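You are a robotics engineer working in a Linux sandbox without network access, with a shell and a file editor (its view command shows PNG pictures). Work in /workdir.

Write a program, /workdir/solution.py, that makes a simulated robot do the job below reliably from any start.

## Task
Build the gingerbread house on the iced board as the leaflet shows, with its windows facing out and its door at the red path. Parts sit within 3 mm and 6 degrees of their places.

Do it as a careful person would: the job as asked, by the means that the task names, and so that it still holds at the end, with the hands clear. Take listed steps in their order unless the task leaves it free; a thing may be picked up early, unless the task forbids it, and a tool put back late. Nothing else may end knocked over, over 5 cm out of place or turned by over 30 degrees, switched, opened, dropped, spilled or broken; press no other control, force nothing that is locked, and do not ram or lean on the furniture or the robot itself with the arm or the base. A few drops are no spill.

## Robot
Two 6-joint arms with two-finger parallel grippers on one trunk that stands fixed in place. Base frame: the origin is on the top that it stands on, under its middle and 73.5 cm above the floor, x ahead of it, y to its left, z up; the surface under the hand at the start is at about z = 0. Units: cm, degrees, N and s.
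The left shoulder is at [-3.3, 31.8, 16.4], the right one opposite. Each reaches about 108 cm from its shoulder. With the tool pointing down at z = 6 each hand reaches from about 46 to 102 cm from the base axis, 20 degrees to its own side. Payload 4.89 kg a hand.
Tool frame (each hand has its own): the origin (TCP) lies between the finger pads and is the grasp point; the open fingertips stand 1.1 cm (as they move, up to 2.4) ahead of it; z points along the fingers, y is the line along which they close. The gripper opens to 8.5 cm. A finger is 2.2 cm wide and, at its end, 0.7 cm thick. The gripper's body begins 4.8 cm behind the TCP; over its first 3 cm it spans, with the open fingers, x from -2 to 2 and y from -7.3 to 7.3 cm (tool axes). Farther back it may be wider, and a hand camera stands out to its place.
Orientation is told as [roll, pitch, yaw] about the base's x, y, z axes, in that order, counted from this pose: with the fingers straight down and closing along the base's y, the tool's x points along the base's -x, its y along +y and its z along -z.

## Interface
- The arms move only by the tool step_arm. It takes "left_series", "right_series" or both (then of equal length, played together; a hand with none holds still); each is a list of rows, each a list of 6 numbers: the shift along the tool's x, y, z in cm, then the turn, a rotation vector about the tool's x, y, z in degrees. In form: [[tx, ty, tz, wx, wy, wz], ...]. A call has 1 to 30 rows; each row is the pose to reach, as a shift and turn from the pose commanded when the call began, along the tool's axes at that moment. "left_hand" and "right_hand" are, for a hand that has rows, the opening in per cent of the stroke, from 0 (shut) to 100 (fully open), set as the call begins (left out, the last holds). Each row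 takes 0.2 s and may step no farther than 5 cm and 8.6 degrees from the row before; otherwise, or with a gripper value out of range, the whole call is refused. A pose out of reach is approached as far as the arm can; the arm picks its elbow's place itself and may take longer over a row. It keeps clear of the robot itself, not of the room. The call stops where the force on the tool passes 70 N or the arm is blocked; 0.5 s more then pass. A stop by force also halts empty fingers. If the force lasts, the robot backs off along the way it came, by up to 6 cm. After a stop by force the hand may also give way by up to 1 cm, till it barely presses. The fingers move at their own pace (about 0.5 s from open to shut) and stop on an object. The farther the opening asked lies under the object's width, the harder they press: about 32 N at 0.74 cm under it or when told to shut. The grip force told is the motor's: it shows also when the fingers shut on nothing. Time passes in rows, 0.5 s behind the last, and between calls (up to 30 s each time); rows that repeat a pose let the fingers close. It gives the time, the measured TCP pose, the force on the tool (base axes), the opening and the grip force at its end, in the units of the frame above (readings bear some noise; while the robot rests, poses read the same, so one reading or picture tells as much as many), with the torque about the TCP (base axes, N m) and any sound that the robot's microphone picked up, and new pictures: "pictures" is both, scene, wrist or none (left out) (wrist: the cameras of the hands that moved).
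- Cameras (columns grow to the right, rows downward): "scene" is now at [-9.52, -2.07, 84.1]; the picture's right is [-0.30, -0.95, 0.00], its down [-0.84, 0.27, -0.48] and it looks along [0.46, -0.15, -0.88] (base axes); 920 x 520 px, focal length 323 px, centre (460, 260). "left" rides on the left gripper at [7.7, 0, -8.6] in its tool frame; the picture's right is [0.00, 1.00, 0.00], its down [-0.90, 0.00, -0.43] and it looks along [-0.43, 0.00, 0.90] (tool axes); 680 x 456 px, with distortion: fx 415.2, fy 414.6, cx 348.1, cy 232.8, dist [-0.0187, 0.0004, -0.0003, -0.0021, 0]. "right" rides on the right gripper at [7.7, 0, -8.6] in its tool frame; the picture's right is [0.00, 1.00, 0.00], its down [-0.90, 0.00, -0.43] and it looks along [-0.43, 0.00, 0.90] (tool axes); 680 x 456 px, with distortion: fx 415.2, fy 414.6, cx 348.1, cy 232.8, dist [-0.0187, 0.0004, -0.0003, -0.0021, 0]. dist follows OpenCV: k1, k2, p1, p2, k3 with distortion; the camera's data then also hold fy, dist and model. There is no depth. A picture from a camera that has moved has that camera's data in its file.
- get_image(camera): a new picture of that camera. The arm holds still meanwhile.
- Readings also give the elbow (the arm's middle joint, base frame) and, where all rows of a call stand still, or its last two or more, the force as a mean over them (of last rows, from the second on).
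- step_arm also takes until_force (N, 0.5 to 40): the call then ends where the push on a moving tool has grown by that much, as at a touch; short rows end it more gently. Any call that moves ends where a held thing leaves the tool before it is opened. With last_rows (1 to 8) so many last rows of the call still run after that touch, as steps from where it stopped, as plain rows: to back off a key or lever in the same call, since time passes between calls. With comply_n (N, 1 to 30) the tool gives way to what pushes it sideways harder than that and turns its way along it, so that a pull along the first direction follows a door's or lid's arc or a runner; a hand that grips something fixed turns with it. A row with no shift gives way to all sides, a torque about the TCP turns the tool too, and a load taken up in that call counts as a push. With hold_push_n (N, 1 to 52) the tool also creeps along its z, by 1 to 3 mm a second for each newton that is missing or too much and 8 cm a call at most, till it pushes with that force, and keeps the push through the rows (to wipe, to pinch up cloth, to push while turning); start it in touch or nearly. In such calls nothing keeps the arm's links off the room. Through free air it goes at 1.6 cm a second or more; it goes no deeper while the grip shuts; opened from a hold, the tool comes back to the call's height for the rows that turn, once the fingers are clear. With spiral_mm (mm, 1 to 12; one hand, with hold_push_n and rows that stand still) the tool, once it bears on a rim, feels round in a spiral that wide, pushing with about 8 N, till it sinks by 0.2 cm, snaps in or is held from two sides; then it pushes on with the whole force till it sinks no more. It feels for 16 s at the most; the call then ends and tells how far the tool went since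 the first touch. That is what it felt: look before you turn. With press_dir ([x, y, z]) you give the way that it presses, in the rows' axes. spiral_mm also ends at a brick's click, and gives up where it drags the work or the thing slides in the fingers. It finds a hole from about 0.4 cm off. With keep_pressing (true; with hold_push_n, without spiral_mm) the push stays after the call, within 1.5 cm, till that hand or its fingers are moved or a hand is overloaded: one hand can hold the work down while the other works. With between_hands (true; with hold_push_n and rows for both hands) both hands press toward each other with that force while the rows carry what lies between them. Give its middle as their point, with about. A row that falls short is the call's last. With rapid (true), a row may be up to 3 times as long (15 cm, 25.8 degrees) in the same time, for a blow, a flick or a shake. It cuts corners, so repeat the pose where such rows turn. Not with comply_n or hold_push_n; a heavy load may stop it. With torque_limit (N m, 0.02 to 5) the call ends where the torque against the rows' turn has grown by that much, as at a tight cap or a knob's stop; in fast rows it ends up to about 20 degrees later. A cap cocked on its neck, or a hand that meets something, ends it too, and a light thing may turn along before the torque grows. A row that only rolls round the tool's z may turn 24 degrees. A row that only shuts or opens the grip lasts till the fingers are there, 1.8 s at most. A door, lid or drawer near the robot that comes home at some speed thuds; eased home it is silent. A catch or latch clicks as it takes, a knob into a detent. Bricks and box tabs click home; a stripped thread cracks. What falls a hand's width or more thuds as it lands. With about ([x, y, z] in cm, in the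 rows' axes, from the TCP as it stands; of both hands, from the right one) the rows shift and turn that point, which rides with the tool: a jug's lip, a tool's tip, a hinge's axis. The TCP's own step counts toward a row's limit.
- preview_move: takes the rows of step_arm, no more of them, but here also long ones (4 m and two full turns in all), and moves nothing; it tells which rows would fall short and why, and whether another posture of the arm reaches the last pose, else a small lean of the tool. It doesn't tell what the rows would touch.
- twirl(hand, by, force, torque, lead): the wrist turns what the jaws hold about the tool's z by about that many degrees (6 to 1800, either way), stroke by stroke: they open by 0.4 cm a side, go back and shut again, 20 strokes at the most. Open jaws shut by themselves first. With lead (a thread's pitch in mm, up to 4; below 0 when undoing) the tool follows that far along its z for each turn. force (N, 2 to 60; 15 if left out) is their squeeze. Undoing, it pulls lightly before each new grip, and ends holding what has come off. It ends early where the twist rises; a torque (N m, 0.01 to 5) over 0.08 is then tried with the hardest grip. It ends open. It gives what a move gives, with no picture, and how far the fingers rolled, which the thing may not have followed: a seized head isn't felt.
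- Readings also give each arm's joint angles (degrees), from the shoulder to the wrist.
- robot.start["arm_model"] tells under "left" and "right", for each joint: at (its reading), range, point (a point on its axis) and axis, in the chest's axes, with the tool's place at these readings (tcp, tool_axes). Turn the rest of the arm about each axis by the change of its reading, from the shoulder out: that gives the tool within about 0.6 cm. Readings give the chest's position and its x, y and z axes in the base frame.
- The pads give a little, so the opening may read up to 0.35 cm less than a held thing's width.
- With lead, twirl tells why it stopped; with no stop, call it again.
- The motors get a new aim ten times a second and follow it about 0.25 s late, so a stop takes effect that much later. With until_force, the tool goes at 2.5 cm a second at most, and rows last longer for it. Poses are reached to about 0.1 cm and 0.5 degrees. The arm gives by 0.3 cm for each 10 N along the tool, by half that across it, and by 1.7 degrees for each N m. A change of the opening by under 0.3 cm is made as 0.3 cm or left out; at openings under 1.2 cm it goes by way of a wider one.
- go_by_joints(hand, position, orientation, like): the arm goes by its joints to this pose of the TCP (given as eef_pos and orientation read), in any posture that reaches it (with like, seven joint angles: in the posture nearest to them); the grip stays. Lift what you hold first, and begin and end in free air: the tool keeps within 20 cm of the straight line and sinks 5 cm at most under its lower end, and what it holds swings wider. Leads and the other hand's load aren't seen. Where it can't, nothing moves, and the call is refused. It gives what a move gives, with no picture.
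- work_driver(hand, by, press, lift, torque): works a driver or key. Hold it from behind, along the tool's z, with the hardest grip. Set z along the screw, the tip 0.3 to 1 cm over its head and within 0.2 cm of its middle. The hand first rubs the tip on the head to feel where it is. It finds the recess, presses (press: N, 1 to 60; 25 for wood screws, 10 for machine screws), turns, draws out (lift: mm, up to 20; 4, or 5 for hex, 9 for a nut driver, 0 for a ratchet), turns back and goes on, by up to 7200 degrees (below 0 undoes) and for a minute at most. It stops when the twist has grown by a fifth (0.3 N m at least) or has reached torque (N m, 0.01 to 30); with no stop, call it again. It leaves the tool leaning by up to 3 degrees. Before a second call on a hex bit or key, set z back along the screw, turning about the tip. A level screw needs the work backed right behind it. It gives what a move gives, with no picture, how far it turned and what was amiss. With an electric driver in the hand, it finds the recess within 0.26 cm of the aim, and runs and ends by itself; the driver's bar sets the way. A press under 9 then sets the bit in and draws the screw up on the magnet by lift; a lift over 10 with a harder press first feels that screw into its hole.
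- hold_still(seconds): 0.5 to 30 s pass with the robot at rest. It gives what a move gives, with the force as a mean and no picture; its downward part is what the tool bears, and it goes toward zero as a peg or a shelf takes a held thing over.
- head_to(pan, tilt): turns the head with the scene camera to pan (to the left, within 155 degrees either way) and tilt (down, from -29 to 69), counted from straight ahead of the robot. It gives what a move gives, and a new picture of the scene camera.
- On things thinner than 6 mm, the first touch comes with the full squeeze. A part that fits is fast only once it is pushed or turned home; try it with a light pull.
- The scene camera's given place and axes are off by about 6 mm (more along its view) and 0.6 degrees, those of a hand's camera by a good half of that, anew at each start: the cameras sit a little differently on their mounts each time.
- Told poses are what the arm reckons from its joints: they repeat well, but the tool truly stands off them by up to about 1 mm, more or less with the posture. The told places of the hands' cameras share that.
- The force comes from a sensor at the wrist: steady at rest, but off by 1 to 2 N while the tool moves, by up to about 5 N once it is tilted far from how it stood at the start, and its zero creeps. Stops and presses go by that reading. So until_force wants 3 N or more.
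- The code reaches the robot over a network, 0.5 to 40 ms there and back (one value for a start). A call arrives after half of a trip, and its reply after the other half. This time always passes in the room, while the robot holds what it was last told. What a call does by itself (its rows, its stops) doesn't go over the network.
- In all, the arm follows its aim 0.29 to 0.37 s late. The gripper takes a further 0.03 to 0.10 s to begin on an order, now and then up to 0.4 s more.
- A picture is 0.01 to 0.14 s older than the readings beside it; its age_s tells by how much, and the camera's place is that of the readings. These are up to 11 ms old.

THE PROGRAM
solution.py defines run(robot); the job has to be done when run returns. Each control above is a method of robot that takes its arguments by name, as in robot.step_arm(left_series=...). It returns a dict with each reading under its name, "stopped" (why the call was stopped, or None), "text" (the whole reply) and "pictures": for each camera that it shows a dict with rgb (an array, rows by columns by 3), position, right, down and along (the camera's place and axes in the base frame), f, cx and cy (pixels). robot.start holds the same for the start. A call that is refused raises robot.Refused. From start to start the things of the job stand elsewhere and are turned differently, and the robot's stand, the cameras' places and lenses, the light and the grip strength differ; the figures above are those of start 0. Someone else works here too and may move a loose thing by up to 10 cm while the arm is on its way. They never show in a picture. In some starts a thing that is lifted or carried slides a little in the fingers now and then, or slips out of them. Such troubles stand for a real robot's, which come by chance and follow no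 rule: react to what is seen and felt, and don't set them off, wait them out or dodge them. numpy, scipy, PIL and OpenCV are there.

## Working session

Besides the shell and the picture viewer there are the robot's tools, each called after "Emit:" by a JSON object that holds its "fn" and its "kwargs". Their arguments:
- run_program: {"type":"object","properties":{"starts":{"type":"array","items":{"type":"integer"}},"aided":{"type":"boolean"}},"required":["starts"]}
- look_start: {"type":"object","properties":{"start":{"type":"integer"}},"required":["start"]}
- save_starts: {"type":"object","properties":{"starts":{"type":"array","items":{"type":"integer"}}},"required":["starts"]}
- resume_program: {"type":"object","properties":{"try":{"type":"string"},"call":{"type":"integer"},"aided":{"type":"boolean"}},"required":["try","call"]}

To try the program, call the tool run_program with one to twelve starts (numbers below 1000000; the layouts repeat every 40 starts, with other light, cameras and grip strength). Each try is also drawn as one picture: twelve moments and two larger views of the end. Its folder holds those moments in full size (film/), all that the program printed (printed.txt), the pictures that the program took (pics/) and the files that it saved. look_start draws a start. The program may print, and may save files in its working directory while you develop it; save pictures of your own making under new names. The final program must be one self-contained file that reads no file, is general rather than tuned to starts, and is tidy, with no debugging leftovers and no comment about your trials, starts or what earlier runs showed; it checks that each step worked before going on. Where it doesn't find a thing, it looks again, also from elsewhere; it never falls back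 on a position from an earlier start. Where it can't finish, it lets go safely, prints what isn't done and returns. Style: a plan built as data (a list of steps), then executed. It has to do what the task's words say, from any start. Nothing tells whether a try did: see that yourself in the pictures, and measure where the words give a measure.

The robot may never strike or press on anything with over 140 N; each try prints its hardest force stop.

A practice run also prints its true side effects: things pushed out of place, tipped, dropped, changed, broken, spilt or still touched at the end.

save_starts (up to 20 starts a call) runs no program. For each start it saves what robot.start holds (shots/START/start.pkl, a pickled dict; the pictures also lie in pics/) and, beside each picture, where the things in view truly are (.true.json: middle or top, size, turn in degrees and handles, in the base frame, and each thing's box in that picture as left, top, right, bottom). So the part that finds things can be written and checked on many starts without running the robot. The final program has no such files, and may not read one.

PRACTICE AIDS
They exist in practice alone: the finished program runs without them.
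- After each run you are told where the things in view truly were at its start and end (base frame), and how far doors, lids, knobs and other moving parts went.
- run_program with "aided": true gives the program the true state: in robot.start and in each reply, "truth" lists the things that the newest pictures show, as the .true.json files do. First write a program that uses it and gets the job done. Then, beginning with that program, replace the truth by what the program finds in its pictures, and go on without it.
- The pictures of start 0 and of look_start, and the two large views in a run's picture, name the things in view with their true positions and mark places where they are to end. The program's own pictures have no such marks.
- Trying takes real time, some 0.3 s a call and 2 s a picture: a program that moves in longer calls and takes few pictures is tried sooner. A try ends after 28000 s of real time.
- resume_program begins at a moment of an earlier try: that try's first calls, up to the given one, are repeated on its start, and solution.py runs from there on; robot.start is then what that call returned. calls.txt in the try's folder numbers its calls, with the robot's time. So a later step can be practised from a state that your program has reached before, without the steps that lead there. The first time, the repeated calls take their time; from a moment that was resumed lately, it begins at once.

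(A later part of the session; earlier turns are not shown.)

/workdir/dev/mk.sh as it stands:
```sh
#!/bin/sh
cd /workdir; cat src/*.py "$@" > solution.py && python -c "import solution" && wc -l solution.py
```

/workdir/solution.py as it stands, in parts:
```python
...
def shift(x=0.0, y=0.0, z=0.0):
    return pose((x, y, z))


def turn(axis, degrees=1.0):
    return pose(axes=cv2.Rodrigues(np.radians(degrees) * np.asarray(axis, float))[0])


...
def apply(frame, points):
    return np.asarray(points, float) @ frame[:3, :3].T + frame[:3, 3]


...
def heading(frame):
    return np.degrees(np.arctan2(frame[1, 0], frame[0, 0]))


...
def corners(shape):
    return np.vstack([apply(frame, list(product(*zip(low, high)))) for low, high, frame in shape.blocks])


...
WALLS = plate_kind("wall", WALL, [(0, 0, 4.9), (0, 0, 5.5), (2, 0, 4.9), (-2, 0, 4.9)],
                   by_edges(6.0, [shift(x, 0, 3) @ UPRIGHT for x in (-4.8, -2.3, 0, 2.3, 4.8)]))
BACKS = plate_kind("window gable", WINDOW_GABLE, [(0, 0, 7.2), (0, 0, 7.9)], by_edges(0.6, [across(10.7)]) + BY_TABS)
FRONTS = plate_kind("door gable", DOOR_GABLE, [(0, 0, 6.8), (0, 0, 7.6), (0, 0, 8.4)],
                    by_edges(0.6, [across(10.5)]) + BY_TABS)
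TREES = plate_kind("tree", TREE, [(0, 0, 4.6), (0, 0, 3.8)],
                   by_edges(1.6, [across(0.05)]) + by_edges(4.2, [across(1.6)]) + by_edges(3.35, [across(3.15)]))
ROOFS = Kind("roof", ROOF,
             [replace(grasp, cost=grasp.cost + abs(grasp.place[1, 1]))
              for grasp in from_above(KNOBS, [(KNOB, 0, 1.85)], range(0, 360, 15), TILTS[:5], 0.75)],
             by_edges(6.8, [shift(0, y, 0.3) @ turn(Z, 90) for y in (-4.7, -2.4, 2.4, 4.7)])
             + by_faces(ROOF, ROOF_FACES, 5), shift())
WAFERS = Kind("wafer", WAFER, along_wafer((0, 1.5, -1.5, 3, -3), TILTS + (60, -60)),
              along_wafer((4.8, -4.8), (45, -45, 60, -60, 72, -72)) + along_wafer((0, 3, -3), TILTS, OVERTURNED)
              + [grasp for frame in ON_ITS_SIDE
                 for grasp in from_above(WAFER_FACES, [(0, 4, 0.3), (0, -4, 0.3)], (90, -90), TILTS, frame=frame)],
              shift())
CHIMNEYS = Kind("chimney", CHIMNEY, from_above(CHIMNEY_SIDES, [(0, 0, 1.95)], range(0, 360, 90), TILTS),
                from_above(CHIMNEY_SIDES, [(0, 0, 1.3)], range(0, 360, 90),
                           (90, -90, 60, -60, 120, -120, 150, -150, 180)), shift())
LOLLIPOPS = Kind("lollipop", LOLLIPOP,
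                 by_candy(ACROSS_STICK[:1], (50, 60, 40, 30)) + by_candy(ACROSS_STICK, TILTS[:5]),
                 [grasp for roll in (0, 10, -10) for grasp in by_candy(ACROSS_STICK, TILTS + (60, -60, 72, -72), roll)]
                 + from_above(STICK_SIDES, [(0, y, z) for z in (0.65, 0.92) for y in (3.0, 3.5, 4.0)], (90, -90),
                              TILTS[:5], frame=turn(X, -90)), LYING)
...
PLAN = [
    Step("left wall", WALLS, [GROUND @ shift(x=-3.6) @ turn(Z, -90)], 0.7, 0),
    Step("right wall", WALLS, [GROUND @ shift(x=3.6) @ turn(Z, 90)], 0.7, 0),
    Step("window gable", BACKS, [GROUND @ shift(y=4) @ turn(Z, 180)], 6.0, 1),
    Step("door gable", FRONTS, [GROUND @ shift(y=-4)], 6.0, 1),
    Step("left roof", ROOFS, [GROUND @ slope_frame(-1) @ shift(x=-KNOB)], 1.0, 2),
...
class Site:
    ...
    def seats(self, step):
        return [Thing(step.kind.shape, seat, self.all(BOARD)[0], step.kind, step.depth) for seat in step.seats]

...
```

Emit:
{"fn": "run_program", "kwargs": {"starts": [205,229,200,202,217,219,221,222,223,225]}}

```text
start 205: the program ran to its end; ended at 1049 s after 329 calls; force stops 0; side effects: none; picture: runs/051_start205/film.png
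truly, at the start (base frame, cm): iced stone board middle [35.4, -10.3, 1.1], turned -96.0 degrees; gingerbread wall middle [23.5, 11.5, 3.4], turned -90.0 degrees; gingerbread wall middle [29.5, 11.5, 3.4], turned -90.0 degrees; door gable middle [35.5, 11.5, 5.9], turned -90.0 degrees; window gable middle [41.5, 11.5, 6.6], turned -90.0 degrees; gingerbread roof middle [27.6, -35.1, 1.1], turned 80.0 degrees; gingerbread roof middle [11.4, -28.2, 1.1], turned -177.0 degrees; pink ridge wafer middle [10.9, -16.1, 0.8], turned -121.0 degrees; red chimney middle [38.5, -31.9, 1.5], turned 31.0 degrees; biscuit tree middle [43.5, -35.5, 3.7], turned -90.0 degrees; biscuit tree middle [43.5, -28.7, 3.7], turned -90.0 degrees; orange lollipop middle [55.0, -37.1, 1.2], turned -118.0 degrees; gingerbread leaflet middle [58.0, -11.9, 13.3], turned -91.0 degrees; black round brush middle [38.0, 31.0, 6.9], turned -90.0 degrees; pink round brush middle [38.0, 36.0, 6.9], turned -90.0 degrees
truly, at the end (base frame, cm): iced stone board middle [35.4, -10.3, 1.1], turned -96.0 degrees; gingerbread wall middle [35.8, -6.7, 4.4], turned 173.0 degrees; gingerbread wall middle [34.9, -13.9, 4.4], turned -6.0 degrees; door gable middle [31.4, -9.8, 6.9], turned -97.0 degrees; window gable middle [39.3, -10.8, 7.6], turned 83.0 degrees; gingerbread roof middle [35.9, -6.2, 8.9], turned 83.0 degrees; gingerbread roof middle [34.8, -14.4, 8.9], turned -97.0 degrees; pink ridge wafer middle [35.3, -10.3, 11.7], turned -97.0 degrees; red chimney middle [39.4, -10.8, 13.9], turned -96.0 degrees; biscuit tree middle [37.4, -19.6, 4.7], turned -96.0 degrees; biscuit tree middle [31.8, -0.9, 4.7], turned -96.0 degrees; orange lollipop middle [28.7, -18.1, 4.1], turned -148.0 degrees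; black round brush middle [38.0, 31.0, 6.9], turned -90.0 degrees; pink round brush middle [38.0, 36.0, 6.9], turned -90.0 degrees
left wall: did not find all of the kit.

start 229: the program ran to its end; ended at 1041 s after 362 calls; force stops 0; side effects: none; picture: runs/051_start229/film.png
truly, at the start (base frame, cm): iced stone board middle [40.0, -36.0, 1.1], turned -90.0 degrees; gingerbread wall middle [28.5, -13.5, 3.4], turned -90.0 degrees; gingerbread wall middle [34.5, -13.5, 3.4], turned -90.0 degrees; door gable middle [40.5, -13.5, 5.9], turned -90.0 degrees; window gable middle [46.5, -13.5, 6.6], turned -90.0 degrees; gingerbread roof middle [30.4, -62.0, 1.1], turned 160.0 degrees; red chimney middle [19.6, -30.1, 1.5], turned -173.0 degrees; biscuit tree middle [48.5, -60.5, 3.7], turned -90.0 degrees; biscuit tree middle [48.5, -53.7, 3.7], turned -90.0 degrees; orange lollipop middle [44.3, -65.7, 1.2], turned 31.0 degrees; black round brush middle [43.0, 6.0, 6.9], turned -90.0 degrees; pink round brush middle [43.0, 11.0, 6.9], turned -90.0 degrees; red paint pot middle [33.0, 11.5, 1.2], turned -90.0 degrees; blue paint pot middle [25.5, 11.5, 1.2], turned -90.0 degrees; paint set leaflet middle [62.9, 30.0, 13.3], turned -90.0 degrees; yellow paint pot middle [25.0, 19.5, 1.2], turned -90.0 degrees
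truly, at the end (base frame, cm): iced stone board middle [40.0, -36.0, 1.1], turned -90.0 degrees; gingerbread wall middle [40.0, -32.4, 4.4], turned -180.0 degrees; gingerbread wall middle [39.9, -39.6, 4.4], turned 0.0 degrees; door gable middle [36.0, -36.0, 6.9], turned -90.0 degrees; window gable middle [44.0, -35.9, 7.6], turned 90.0 degrees; gingerbread roof middle [40.1, -40.1, 8.9], turned -90.0 degrees; gingerbread roof middle [40.0, -31.8, 8.9], turned 90.0 degrees; pink ridge wafer middle [39.9, -36.0, 11.7], turned 90.0 degrees; red chimney middle [43.9, -36.0, 13.9], turned 91.0 degrees; biscuit tree middle [43.0, -44.9, 4.7], turned -90.0 degrees; biscuit tree middle [35.5, -27.0, 4.7], turned -90.0 degrees; orange lollipop middle [34.2, -44.5, 4.1], turned -172.0 degrees; paint set leaflet middle [62.9, 30.0, 13.3], turned -90.0 degrees; pink round brush middle [43.0, 11.0, 6.9], turned -90.0 degrees; paint stand middle [38.2, 30.0, 1.5], turned -90.0 degrees; black round brush middle [43.0, 6.0, 6.9], turned -90.0 degrees
right roof: the roof has turned too far in the fingers.

start 200: the program ran to its end; ended at 924 s after 327 calls; force stops 0; side effects: none; picture: runs/051_start200/film.png
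truly, at the start (base frame, cm): iced stone board middle [38.1, -15.3, 1.1], turned -90.0 degrees; gingerbread wall middle [28.5, 6.5, 3.4], turned -90.0 degrees; gingerbread wall middle [34.5, 6.5, 3.4], turned -90.0 degrees; door gable middle [40.5, 6.5, 5.9], turned -90.0 degrees; window gable middle [46.5, 6.5, 6.6], turned -90.0 degrees; gingerbread roof middle [15.0, -28.2, 1.1], turned -170.0 degrees; gingerbread roof middle [32.1, -41.7, 1.1], turned 93.0 degrees; pink ridge wafer middle [16.3, -5.9, 0.8], turned -91.0 degrees; red chimney middle [21.3, -13.6, 1.5], turned -3.0 degrees; biscuit tree middle [48.5, -40.5, 3.7], turned -90.0 degrees; biscuit tree middle [48.5, -33.7, 3.7], turned -90.0 degrees; orange lollipop middle [59.3, -41.4, 1.2], turned -156.0 degrees; gingerbread leaflet middle [61.5, -13.7, 13.3], turned -90.0 degrees; black round brush middle [43.0, 26.0, 6.9], turned -90.0 degrees; pink round brush middle [43.0, 31.0, 6.9], turned -90.0 degrees
truly, at the end (base frame, cm): iced stone board middle [38.1, -15.3, 1.1], turned -90.0 degrees; gingerbread wall middle [38.1, -11.6, 4.4], turned 180.0 degrees; gingerbread wall middle [38.1, -18.8, 4.4], turned 0.0 degrees; door gable middle [34.1, -15.2, 6.9], turned -90.0 degrees; window gable middle [42.1, -15.2, 7.6], turned 90.0 degrees; gingerbread roof middle [38.1, -11.1, 8.9], turned 90.0 degrees; gingerbread roof middle [38.1, -19.3, 8.9], turned -90.0 degrees; pink ridge wafer middle [38.1, -15.2, 11.7], turned -90.0 degrees; red chimney middle [42.1, -15.2, 13.9], turned -91.0 degrees; biscuit tree middle [41.0, -24.3, 4.7], turned -90.0 degrees; biscuit tree middle [33.7, -6.2, 4.7], turned -90.0 degrees; orange lollipop middle [32.2, -23.8, 4.1], turned -130.0 degrees; pink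 round brush middle [43.0, 31.0, 6.9], turned -90.0 degrees; black round brush middle [43.0, 26.0, 6.9], turned -90.0 degrees; red paint pot middle [33.0, 31.5, 1.2], turned -90.0 degrees

start 202: the program ran to its end; ended at 1329 s after 459 calls; force stops 0; side effects: none; picture: runs/051_start202/film.png
truly, at the start (base frame, cm): iced stone board middle [35.4, -19.1, 1.1], turned 91.0 degrees; gingerbread wall middle [28.5, 11.5, 3.4], turned -90.0 degrees; gingerbread wall middle [34.5, 11.5, 3.4], turned -90.0 degrees; door gable middle [40.5, 11.5, 5.9], turned -90.0 degrees; window gable middle [46.5, 11.5, 6.6], turned -90.0 degrees; gingerbread roof middle [18.8, -15.5, 1.1], turned 169.0 degrees; pink ridge wafer middle [16.8, -26.8, 0.8], turned 86.0 degrees; red chimney middle [28.6, -2.5, 1.5], turned -41.0 degrees; biscuit tree middle [48.5, -35.5, 3.7], turned -90.0 degrees; biscuit tree middle [48.5, -28.7, 3.7], turned -90.0 degrees; orange lollipop middle [52.8, -37.4, 1.2], turned 74.0 degrees; gingerbread leaflet middle [62.9, -11.1, 13.3], turned -89.0 degrees; black round brush middle [43.0, 31.0, 6.9], turned -90.0 degrees; pink round brush middle [43.0, 36.0, 6.9], turned -90.0 degrees
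truly, at the end (base frame, cm): iced stone board middle [35.4, -19.1, 1.1], turned 91.0 degrees; gingerbread wall middle [35.4, -22.6, 4.4], turned 1.0 degrees; gingerbread wall middle [35.3, -15.4, 4.4], turned -179.0 degrees; door gable middle [39.3, -18.9, 6.9], turned 91.0 degrees; window gable middle [31.3, -19.1, 7.6], turned -89.0 degrees; gingerbread roof middle [35.3, -14.9, 8.9], turned 91.0 degrees; gingerbread roof middle [35.4, -23.1, 8.9], turned -89.0 degrees; pink ridge wafer middle [35.3, -19.0, 11.7], turned 91.0 degrees; red chimney middle [31.4, -19.0, 13.9], turned 1.0 degrees; biscuit tree middle [40.0, -28.0, 4.7], turned -89.0 degrees; biscuit tree middle [32.1, -10.2, 4.7], turned -89.0 degrees; orange lollipop middle [41.0, -10.4, 4.1], turned 143.0 degrees; black round brush middle [43.0, 31.0, 6.9], turned -90.0 degrees; pink round brush middle [43.0, 36.0, 6.9], turned -90.0 degrees; red paint pot middle [33.0, 36.5, 1.2], turned -90.0 degrees
lollipop: the lollipop slipped out of the fingers.

start 217: the program ran to its end; ended at 946 s after 319 calls; force stops 0; side effects: none; picture: runs/051_start217/film.png
truly, at the start (base frame, cm): iced stone board middle [30.5, -10.7, 1.1], turned -89.0 degrees; gingerbread wall middle [23.5, 11.5, 3.4], turned -90.0 degrees; gingerbread wall middle [29.5, 11.5, 3.4], turned -90.0 degrees; door gable middle [35.5, 11.5, 5.9], turned -90.0 degrees; window gable middle [41.5, 11.5, 6.6], turned -90.0 degrees; gingerbread roof middle [12.1, -17.1, 1.1], turned 37.0 degrees; gingerbread roof middle [30.3, -34.6, 1.1], turned -91.0 degrees; red chimney middle [30.7, -40.8, 1.5], turned -174.0 degrees; biscuit tree middle [43.5, -35.5, 3.7], turned -90.0 degrees; biscuit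 tree middle [43.5, -28.7, 3.7], turned -90.0 degrees; orange lollipop middle [38.2, -43.8, 1.2], turned -172.0 degrees; gingerbread leaflet middle [57.6, -0.5, 13.3], turned -89.0 degrees; black round brush middle [38.0, 31.0, 6.9], turned -90.0 degrees; pink round brush middle [38.0, 36.0, 6.9], turned -90.0 degrees
truly, at the end (base frame, cm): iced stone board middle [30.5, -10.7, 1.1], turned -89.0 degrees; gingerbread wall middle [30.4, -7.2, 4.4], turned -179.0 degrees; gingerbread wall middle [30.5, -14.4, 4.4], turned 1.0 degrees; door gable middle [26.4, -10.8, 6.9], turned -89.0 degrees; window gable middle [34.5, -10.7, 7.6], turned 91.0 degrees; gingerbread roof middle [30.4, -6.6, 8.9], turned 91.0 degrees; gingerbread roof middle [30.4, -14.9, 8.9], turned -89.0 degrees; pink ridge wafer middle [30.5, -10.7, 11.7], turned -89.0 degrees; red chimney middle [34.5, -10.7, 13.9], turned 1.0 degrees; biscuit tree middle [33.7, -19.7, 4.7], turned -89.0 degrees; biscuit tree middle [25.8, -1.8, 4.7], turned -89.0 degrees; orange lollipop middle [24.8, -19.3, 4.1], turned -124.0 degrees; black round brush middle [38.0, 31.0, 6.9], turned -90.0 degrees; pink round brush middle [38.0, 36.0, 6.9], turned -90.0 degrees
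left wall: the wall slipped out of the fingers.

start 219: the program ran to its end; ended at 1400 s after 505 calls; force stops 0; side effects: none; picture: runs/051_start219/film.png
truly, at the start (base frame, cm): iced stone board middle [40.3, -14.8, 1.1], turned -88.0 degrees; gingerbread wall middle [28.5, 6.5, 3.4], turned -90.0 degrees; gingerbread wall middle [34.5, 6.5, 3.4], turned -90.0 degrees; door gable middle [40.5, 6.5, 5.9], turned -90.0 degrees; window gable middle [46.5, 6.5, 6.6], turned -90.0 degrees; gingerbread roof middle [39.0, -41.0, 1.1], turned 167.0 degrees; pink ridge wafer middle [21.0, -9.9, 0.8], turned -173.0 degrees; red chimney middle [15.6, -13.6, 1.5], turned 49.0 degrees; biscuit tree middle [48.5, -40.5, 3.7], turned -90.0 degrees; biscuit tree middle [48.5, -33.7, 3.7], turned -90.0 degrees; orange lollipop middle [25.6, -21.6, 1.2], turned -115.0 degrees; gingerbread leaflet middle [62.9, -16.0, 13.3], turned -90.0 degrees; black round brush middle [43.0, 26.0, 6.9], turned -90.0 degrees; pink round brush middle [43.0, 31.0, 6.9], turned -90.0 degrees
truly, at the end (base frame, cm): iced stone board middle [40.3, -14.8, 1.1], turned -88.0 degrees; gingerbread wall middle [40.2, -11.1, 4.4], turned -178.0 degrees; gingerbread wall middle [40.5, -18.3, 4.4], turned 2.0 degrees; door gable middle [36.3, -14.9, 6.9], turned -88.0 degrees; window gable middle [44.3, -14.6, 7.6], turned 92.0 degrees; gingerbread roof middle [40.5, -18.9, 8.9], turned -88.0 degrees; gingerbread roof middle [40.2, -10.6, 8.9], turned 92.0 degrees; pink ridge wafer middle [40.4, -14.8, 11.7], turned 92.0 degrees; red chimney middle [44.3, -14.6, 13.9], turned -87.0 degrees; biscuit tree middle [43.7, -23.6, 4.7], turned -87.0 degrees; biscuit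 tree middle [35.5, -5.9, 4.7], turned -88.0 degrees; orange lollipop middle [34.9, -23.5, 4.1], turned -173.0 degrees; pink round brush middle [43.0, 31.0, 6.9], turned -90.0 degrees; black round brush middle [43.0, 26.0, 6.9], turned -90.0 degrees; red paint pot middle [33.0, 31.5, 1.2], turned -90.0 degrees
right roof: the roof does not go in.

start 221: the program ran to its end; ended at 859 s after 285 calls; force stops 0; side effects: none; picture: runs/051_start221/film.png
truly, at the start (base frame, cm): iced stone board middle [39.1, -25.6, 1.1], turned -94.0 degrees; gingerbread wall middle [28.5, -3.5, 3.4], turned -90.0 degrees; gingerbread wall middle [34.5, -3.5, 3.4], turned -90.0 degrees; door gable middle [40.5, -3.5, 5.9], turned -90.0 degrees; window gable middle [46.5, -3.5, 6.6], turned -90.0 degrees; gingerbread roof middle [19.6, -37.9, 1.1], turned -145.0 degrees; gingerbread roof middle [39.5, -56.6, 1.1], turned -130.0 degrees; pink ridge wafer middle [20.7, -25.0, 0.8], turned -128.0 degrees; red chimney middle [8.5, -19.6, 1.5], turned 11.0 degrees; biscuit tree middle [48.5, -50.5, 3.7], turned -90.0 degrees; biscuit tree middle [48.5, -43.7, 3.7], turned -90.0 degrees; orange lollipop middle [23.4, -51.4, 1.2], turned 22.0 degrees; black round brush middle [43.0, 16.0, 6.9], turned -90.0 degrees; pink round brush middle [43.0, 21.0, 6.9], turned -90.0 degrees; gingerbread leaflet middle [61.6, -26.2, 13.3], turned -92.0 degrees; red paint pot middle [33.0, 21.5, 1.2], turned -90.0 degrees
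truly, at the end (base frame, cm): iced stone board middle [39.1, -25.6, 1.1], turned -94.0 degrees; gingerbread wall middle [39.2, -22.0, 4.4], turned 176.0 degrees; gingerbread wall middle [38.7, -29.1, 4.4], turned -4.0 degrees; door gable middle [35.0, -25.2, 6.9], turned -94.0 degrees; window gable middle [43.0, -25.8, 7.6], turned 86.0 degrees; gingerbread roof middle [38.7, -29.6, 8.9], turned -94.0 degrees; gingerbread roof middle [39.3, -21.4, 8.9], turned 86.0 degrees; pink ridge wafer middle [38.9, -25.5, 11.7], turned -94.0 degrees; red chimney middle [43.0, -25.7, 13.9], turned -94.0 degrees; biscuit tree middle [35.2, -16.3, 4.7], turned -93.0 degrees; biscuit tree middle [41.4, -34.7, 4.7], turned -94.0 degrees; orange lollipop middle [32.7, -33.6, 4.1], turned -148.0 degrees; pink round brush middle [43.0, 21.0, 6.9], turned -90.0 degrees; black round brush middle [43.0, 16.0, 6.9], turned -90.0 degrees; paint set leaflet middle [62.9, 40.0, 13.3], turned -90.0 degrees; paint stand middle [38.2, 40.0, 1.5], turned -90.0 degrees

start 222: the program ran to its end; ended at 849 s after 289 calls; force stops 0; side effects: none; picture: runs/051_start222/film.png
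truly, at the start (base frame, cm): iced stone board middle [36.7, -11.1, 1.1], turned -86.0 degrees; gingerbread wall middle [23.5, 11.5, 3.4], turned -90.0 degrees; gingerbread wall middle [29.5, 11.5, 3.4], turned -90.0 degrees; door gable middle [35.5, 11.5, 5.9], turned -90.0 degrees; window gable middle [41.5, 11.5, 6.6], turned -90.0 degrees; gingerbread roof middle [10.9, -28.1, 1.1], turned 161.0 degrees; gingerbread roof middle [31.6, -37.3, 1.1], turned 103.0 degrees; pink ridge wafer middle [19.5, -6.0, 0.8], turned -10.0 degrees; biscuit tree middle [43.5, -35.5, 3.7], turned -90.0 degrees; biscuit tree middle [43.5, -28.7, 3.7], turned -90.0 degrees; orange lollipop middle [37.4, -45.6, 1.2], turned 41.0 degrees; gingerbread leaflet middle [58.2, -12.3, 13.3], turned -89.0 degrees; black round brush middle [38.0, 31.0, 6.9], turned -90.0 degrees
truly, at the end (base frame, cm): iced stone board middle [36.7, -11.1, 1.1], turned -86.0 degrees; gingerbread wall middle [36.3, -7.5, 4.4], turned -176.0 degrees; gingerbread wall middle [36.9, -14.7, 4.4], turned 4.0 degrees; door gable middle [32.6, -11.3, 6.9], turned -86.0 degrees; window gable middle [40.6, -10.8, 7.6], turned 94.0 degrees; gingerbread roof middle [37.0, -15.2, 8.9], turned -86.0 degrees; gingerbread roof middle [36.3, -6.9, 8.9], turned 94.0 degrees; pink ridge wafer middle [36.7, -11.1, 11.7], turned -86.0 degrees; red chimney middle [40.7, -10.8, 13.9], turned 4.0 degrees; biscuit tree middle [40.4, -19.9, 4.7], turned -85.0 degrees; biscuit tree middle [31.5, -2.5, 4.7], turned -86.0 degrees; orange lollipop middle [31.5, -20.1, 4.1], turned -137.0 degrees; black round brush middle [38.0, 31.0, 6.9], turned -90.0 degrees; pink round brush middle [38.0, 36.0, 6.9], turned -90.0 degrees

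start 223: the program ran to its end; ended at 829 s after 282 calls; force stops 0; side effects: none; picture: runs/051_start223/film.png
truly, at the start (base frame, cm): iced stone board middle [34.6, -10.0, 1.1], turned -84.0 degrees; gingerbread wall middle [23.5, 11.5, 3.4], turned -90.0 degrees; gingerbread wall middle [29.5, 11.5, 3.4], turned -90.0 degrees; door gable middle [35.5, 11.5, 5.9], turned -90.0 degrees; window gable middle [41.5, 11.5, 6.6], turned -90.0 degrees; gingerbread roof middle [23.6, -33.9, 1.1], turned -174.0 degrees; gingerbread roof middle [35.0, -31.6, 1.1], turned -177.0 degrees; pink ridge wafer middle [17.4, -15.5, 0.8], turned 6.0 degrees; red chimney middle [13.1, 2.5, 1.5], turned -100.0 degrees; biscuit tree middle [43.5, -35.5, 3.7], turned -90.0 degrees; biscuit tree middle [43.5, -28.7, 3.7], turned -90.0 degrees; orange lollipop middle [51.8, -38.1, 1.2], turned 2.0 degrees; gingerbread leaflet middle [56.9, -11.5, 13.3], turned -90.0 degrees; black round brush middle [38.0, 31.0, 6.9], turned -90.0 degrees
truly, at the end (base frame, cm): iced stone board middle [34.6, -10.0, 1.1], turned -84.0 degrees; gingerbread wall middle [34.2, -6.5, 4.4], turned -174.0 degrees; gingerbread wall middle [35.0, -13.6, 4.4], turned 6.0 degrees; door gable middle [30.6, -10.5, 6.9], turned -84.0 degrees; window gable middle [38.6, -9.6, 7.6], turned 96.0 degrees; gingerbread roof middle [35.1, -14.2, 8.9], turned -84.0 degrees; gingerbread roof middle [34.2, -5.9, 8.9], turned 96.0 degrees; pink ridge wafer middle [34.5, -10.1, 11.7], turned -84.0 degrees; red chimney middle [38.5, -9.7, 13.9], turned 96.0 degrees; biscuit tree middle [38.5, -18.6, 4.7], turned -84.0 degrees; biscuit tree middle [29.2, -1.5, 4.7], turned -84.0 degrees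; orange lollipop middle [29.8, -19.1, 4.1], turned -135.0 degrees; black round brush middle [38.0, 31.0, 6.9], turned -90.0 degrees; pink round brush middle [38.0, 36.0, 6.9], turned -90.0 degrees

start 225: the program ran to its end; ended at 814 s after 279 calls; force stops 0; side effects: none; picture: runs/051_start225/film.png
truly, at the start (base frame, cm): iced stone board middle [42.2, -16.0, 1.1], turned -94.0 degrees; gingerbread wall middle [28.5, 6.5, 3.4], turned -90.0 degrees; gingerbread wall middle [34.5, 6.5, 3.4], turned -90.0 degrees; door gable middle [40.5, 6.5, 5.9], turned -90.0 degrees; window gable middle [46.5, 6.5, 6.6], turned -90.0 degrees; gingerbread roof middle [32.4, -42.2, 1.1], turned 72.0 degrees; gingerbread roof middle [24.0, -23.3, 1.1], turned 142.0 degrees; pink ridge wafer middle [15.0, -4.1, 0.8], turned -84.0 degrees; biscuit tree middle [48.5, -40.5, 3.7], turned -90.0 degrees; biscuit tree middle [48.5, -33.7, 3.7], turned -90.0 degrees; orange lollipop middle [60.5, -43.7, 1.2], turned -19.0 degrees; gingerbread leaflet middle [62.9, -16.0, 13.3], turned -90.0 degrees; black round brush middle [43.0, 26.0, 6.9], turned -90.0 degrees; pink round brush middle [43.0, 31.0, 6.9], turned -90.0 degrees; red paint pot middle [33.0, 31.5, 1.2], turned -90.0 degrees
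truly, at the end (base frame, cm): iced stone board middle [42.2, -16.0, 1.1], turned -94.0 degrees; gingerbread wall middle [42.4, -12.4, 4.4], turned 176.0 degrees; gingerbread wall middle [42.0, -19.6, 4.4], turned -4.0 degrees; door gable middle [38.2, -15.7, 6.9], turned -94.0 degrees; window gable middle [46.2, -16.2, 7.6], turned 86.0 degrees; gingerbread roof middle [41.9, -20.1, 8.9], turned -94.0 degrees; gingerbread roof middle [42.5, -11.9, 8.9], turned 86.0 degrees; pink ridge wafer middle [42.2, -16.0, 11.7], turned -94.0 degrees; red chimney middle [46.2, -16.3, 13.9], turned 176.0 degrees; biscuit tree middle [44.6, -25.1, 4.7], turned -94.0 degrees; biscuit tree middle [38.4, -6.7, 4.7], turned -94.0 degrees; orange lollipop middle [35.9, -24.1, 4.1], turned -163.0 degrees; pink round brush middle [43.0, 31.0, 6.9], turned -90.0 degrees; black round brush middle [43.0, 26.0, 6.9], turned -90.0 degrees; red paint pot middle [33.0, 31.5, 1.2], turned -90.0 degrees
```

```bash
cd /workdir; cp solution.py final_v1.py; ls runs/051_start205; ls runs/051_start205/film | head -20; ls runs/051_start205/pics | wc -l
```

```text
calls.txt
film
film.png
pics
printed.txt
solution.py
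00_0s.png
01_39s.png
02_70s.png
03_132s.png
04_179s.png
05_252s.png
06_321s.png
07_453s.png
08_578s.png
09_805s.png
10_946s.png
11_1049s.png
298
```

View /workdir/runs/051_start202/film.png

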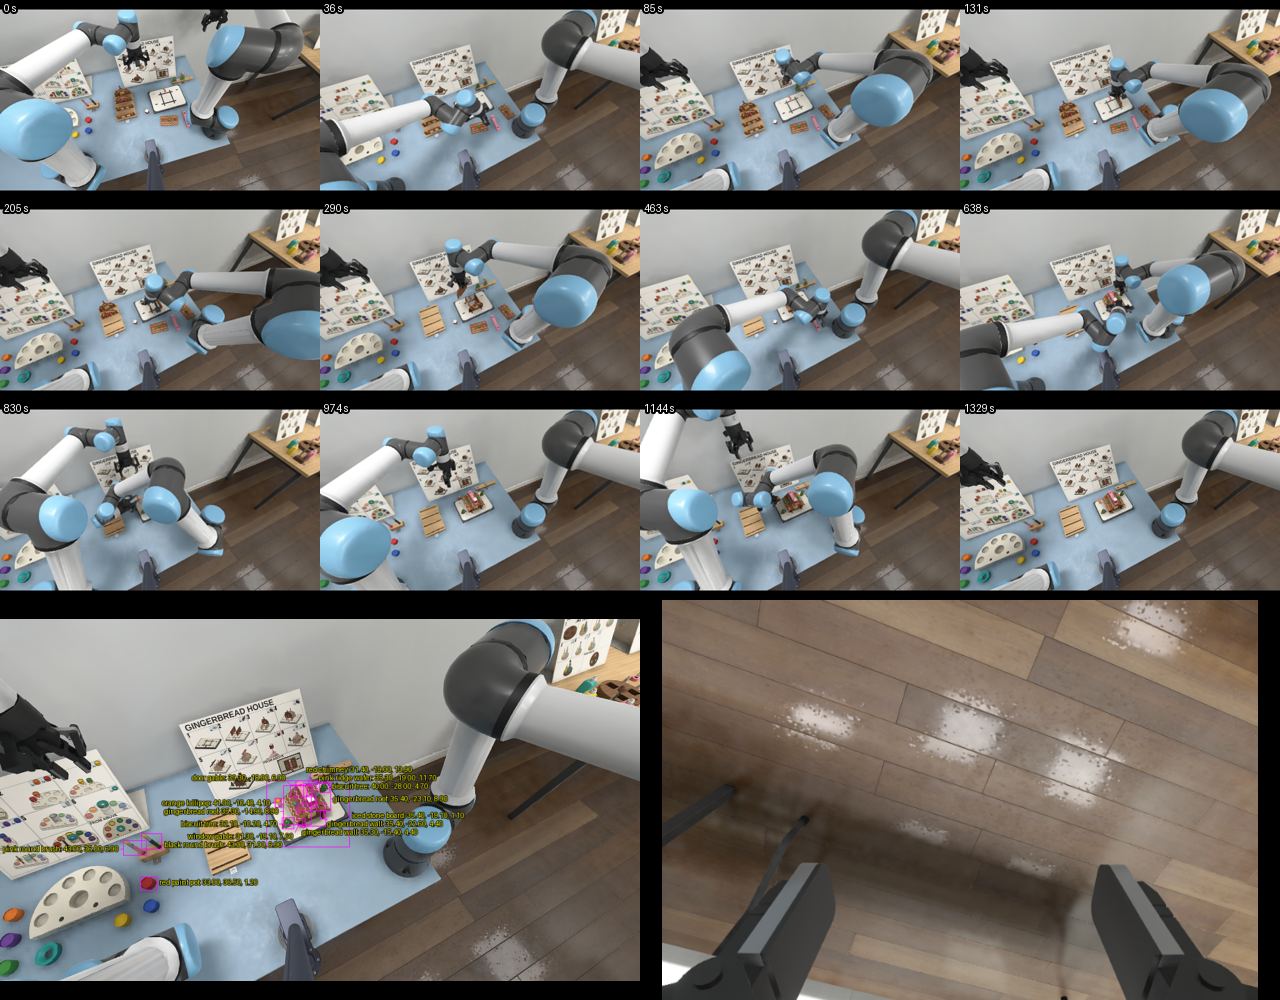

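```bash
cd /workdir; cat > dev/measure.py <<'EOF'
"""usage: lines 'start: bx by byaw | wall x y z yaw | ...' on stdin"""
import sys; sys.path.insert(0,'/workdir')
from solution import *
N={'wall':WALLS,'door':FRONTS,'win':BACKS,'roof':ROOFS,'wafer':WAFERS,'chim':CHIMNEYS,'tree':TREES,'lol':LOLLIPOPS}
for line in sys.stdin:
    if not line.strip(): continue
    s,rest=line.split(':'); items=[i.split() for i in rest.split('|')]
    bx,by,byaw=map(float,items[0]); P=shift(bx,by)@turn(Z,byaw); out=[]
    for st in PLAN:
        seat=P@st.seats[0]; c=corners(st.kind.shape); m=apply(seat,(c.min(0)+c.max(0))/2)
        cand=[np.array(i[1:],float) for i in items[1:] if N[i[0]] is st.kind]
        t=min(cand,key=lambda t:np.linalg.norm(t[:3]-m)); p=st.kind.shape.period
        dy=abs((t[3]-heading(seat)+p/2)%p-p/2)*(st.kind is not LOLLIPOPS)
        out.append((st.name,np.linalg.norm(t[:3]-m),dy))
    w=max(out,key=lambda o:o[1]); print(s,'worst mm %.1f (%s), worst deg %.0f'%(10*w[1],w[0],max(o[2] for o in out)),' '.join('%.1f'%(10*o[1]) for o in out))
EOF
python dev/measure.py <<'EOF'
205: 35.4 -10.3 -96 | wall 35.8 -6.7 4.4 173 | wall 34.9 -13.9 4.4 -6 | door 31.4 -9.8 6.9 -97 | win 39.3 -10.8 7.6 83 | roof 35.9 -6.2 8.9 83 | roof 34.8 -14.4 8.9 -97 | wafer 35.3 -10.3 11.7 -97 | chim 39.4 -10.8 13.9 -96 | tree 37.4 -19.6 4.7 -96 | tree 31.8 -0.9 4.7 -96 | lol 28.7 -18.1 4.1 0
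229: 40.0 -36.0 -90 | wall 40.0 -32.4 4.4 -180 | wall 39.9 -39.6 4.4 0 | door 36.0 -36.0 6.9 -90 | win 44.0 -35.9 7.6 90 | roof 40.1 -40.1 8.9 -90 | roof 40.0 -31.8 8.9 90 | wafer 39.9 -36.0 11.7 90 | chim 43.9 -36.0 13.9 91 | tree 43.0 -44.9 4.7 -90 | tree 35.5 -27.0 4.7 -90 | lol 34.2 -44.5 4.1 0
200: 38.1 -15.3 -90 | wall 38.1 -11.6 4.4 180 | wall 38.1 -18.8 4.4 0 | door 34.1 -15.2 6.9 -90 | win 42.1 -15.2 7.6 90 | roof 38.1 -11.1 8.9 90 | roof 38.1 -19.3 8.9 -90 | wafer 38.1 -15.2 11.7 -90 | chim 42.1 -15.2 13.9 -91 | tree 41.0 -24.3 4.7 -90 | tree 33.7 -6.2 4.7 -90 | lol 32.2 -23.8 4.1 0
202: 35.4 -19.1 91 | wall 35.4 -22.6 4.4 1 | wall 35.3 -15.4 4.4 -179 | door 39.3 -18.9 6.9 91 | win 31.3 -19.1 7.6 -89 | roof 35.3 -14.9 8.9 91 | roof 35.4 -23.1 8.9 -89 | wafer 35.3 -19.0 11.7 91 | chim 31.4 -19.0 13.9 1 | tree 40.0 -28.0 4.7 -89 | tree 32.1 -10.2 4.7 -89 | lol 41.0 -10.4 4.1 0
217: 30.5 -10.7 -89 | wall 30.4 -7.2 4.4 -179 | wall 30.5 -14.4 4.4 1 | door 26.4 -10.8 6.9 -89 | win 34.5 -10.7 7.6 91 | roof 30.4 -6.6 8.9 91 | roof 30.4 -14.9 8.9 -89 | wafer 30.5 -10.7 11.7 -89 | chim 34.5 -10.7 13.9 1 | tree 33.7 -19.7 4.7 -89 | tree 25.8 -1.8 4.7 -89 | lol 24.8 -19.3 4.1 0
219: 40.3 -14.8 -88 | wall 40.2 -11.1 4.4 -178 | wall 40.5 -18.3 4.4 2 | door 36.3 -14.9 6.9 -88 | win 44.3 -14.6 7.6 92 | roof 40.5 -18.9 8.9 -88 | roof 40.2 -10.6 8.9 92 | wafer 40.4 -14.8 11.7 92 | chim 44.3 -14.6 13.9 -87 | tree 43.7 -23.6 4.7 -87 | tree 35.5 -5.9 4.7 -88 | lol 34.9 -23.5 4.1 0
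221: 39.1 -25.6 -94 | wall 39.2 -22.0 4.4 176 | wall 38.7 -29.1 4.4 -4 | door 35.0 -25.2 6.9 -94 | win 43.0 -25.8 7.6 86 | roof 38.7 -29.6 8.9 -94 | roof 39.3 -21.4 8.9 86 | wafer 38.9 -25.5 11.7 -94 | chim 43.0 -25.7 13.9 -94 | tree 35.2 -16.3 4.7 -93 | tree 41.4 -34.7 4.7 -94 | lol 32.7 -33.6 4.1 0
222: 36.7 -11.1 -86 | wall 36.3 -7.5 4.4 -176 | wall 36.9 -14.7 4.4 4 | door 32.6 -11.3 6.9 -86 | win 40.6 -10.8 7.6 94 | roof 37.0 -15.2 8.9 -86 | roof 36.3 -6.9 8.9 94 | wafer 36.7 -11.1 11.7 -86 | chim 40.7 -10.8 13.9 4 | tree 40.4 -19.9 4.7 -85 | tree 31.5 -2.5 4.7 -86 | lol 31.5 -20.1 4.1 0
223: 34.6 -10.0 -84 | wall 34.2 -6.5 4.4 -174 | wall 35.0 -13.6 4.4 6 | door 30.6 -10.5 6.9 -84 | win 38.6 -9.6 7.6 96 | roof 35.1 -14.2 8.9 -84 | roof 34.2 -5.9 8.9 96 | wafer 34.5 -10.1 11.7 -84 | chim 38.5 -9.7 13.9 96 | tree 38.5 -18.6 4.7 -84 | tree 29.2 -1.5 4.7 -84 | lol 29.8 -19.1 4.1 0
225: 42.2 -16.0 -94 | wall 42.4 -12.4 4.4 176 | wall 42.0 -19.6 4.4 -4 | door 38.2 -15.7 6.9 -94 | win 46.2 -16.2 7.6 86 | roof 41.9 -20.1 8.9 -94 | roof 42.5 -11.9 8.9 86 | wafer 42.2 -16.0 11.7 -94 | chim 46.2 -16.3 13.9 176 | tree 44.6 -25.1 4.7 -94 | tree 38.4 -6.7 4.7 -94 | lol 35.9 -24.1 4.1 0
EOF
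cat runs/051_start205/calls.txt | head -40
```

```text
205 worst mm 1.9 (right roof), worst deg 1 0.3 1.3 1.2 0.8 1.0 1.9 1.0 1.0 0.7 0.6 0.8
229 worst mm 1.4 (left roof), worst deg 1 0.0 1.0 1.1 0.0 1.4 1.2 1.0 1.1 0.0 1.0 0.5
200 worst mm 1.4 (left tree), worst deg 1 1.0 1.0 1.1 1.0 1.4 0.9 1.0 1.1 1.4 1.0 1.1
202 worst mm 1.8 (chimney), worst deg 0 1.2 1.1 1.3 1.6 1.1 1.4 1.4 1.8 0.6 1.5 1.2
217 worst mm 2.2 (right roof), worst deg 0 1.1 1.2 0.9 1.1 0.7 2.2 0.0 0.9 0.5 0.7 0.7
219 worst mm 1.5 (left roof), worst deg 1 1.1 1.2 0.8 0.4 1.5 0.8 1.0 0.8 0.6 1.3 1.1
221 worst mm 2.2 (ridge wafer), worst deg 1 1.5 1.7 1.3 1.6 1.7 1.4 2.2 2.1 0.4 1.1 0.9
222 worst mm 1.9 (left roof), worst deg 1 1.5 0.5 1.1 1.4 1.9 0.7 0.0 0.6 1.1 0.9 1.3
223 worst mm 1.8 (right roof), worst deg 0 0.8 0.3 0.6 0.8 0.8 1.8 1.4 1.5 0.3 0.4 1.0
225 worst mm 1.0 (lollipop), worst deg 0 0.5 0.5 0.9 0.2 0.7 0.7 0.0 0.6 0.6 0.9 1.0
1 1.6 s step_arm
2 3.1 s step_arm
3 5.5 s step_arm
4 10.4 s step_arm
5 11.8 s step_arm
6 13.1 s head_to
7 22.0 s step_arm
8 30.4 s step_arm
9 39.3 s step_arm
10 47.0 s step_arm
11 54.3 s step_arm
12 63.7 s step_arm
13 65.3 s step_arm
14 69.8 s step_arm
15 77.2 s step_arm
16 80.2 s step_arm
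17 85.7 s step_arm
18 96.6 s step_arm
19 105.9 s step_arm
20 110.8 s step_arm
21 121.9 s step_arm
22 131.5 s step_arm
23 134.7 s step_arm
24 138.1 s step_arm
25 141.7 s step_arm
26 144.8 s step_arm
27 148.8 s step_arm
28 157.0 s step_arm
29 161.7 s step_arm
30 164.7 s step_arm
31 169.2 s step_arm
32 172.2 s step_arm
33 175.6 s step_arm
34 178.6 s step_arm
35 183.4 s step_arm
36 186.8 s step_arm
37 190.5 s step_arm
38 194.4 s step_arm
39 197.2 s step_arm
40 201.1 s step_arm
```

```bash
cd /workdir; dev/mk.sh dev/tail.py
```

```text
2474 solution.py
```

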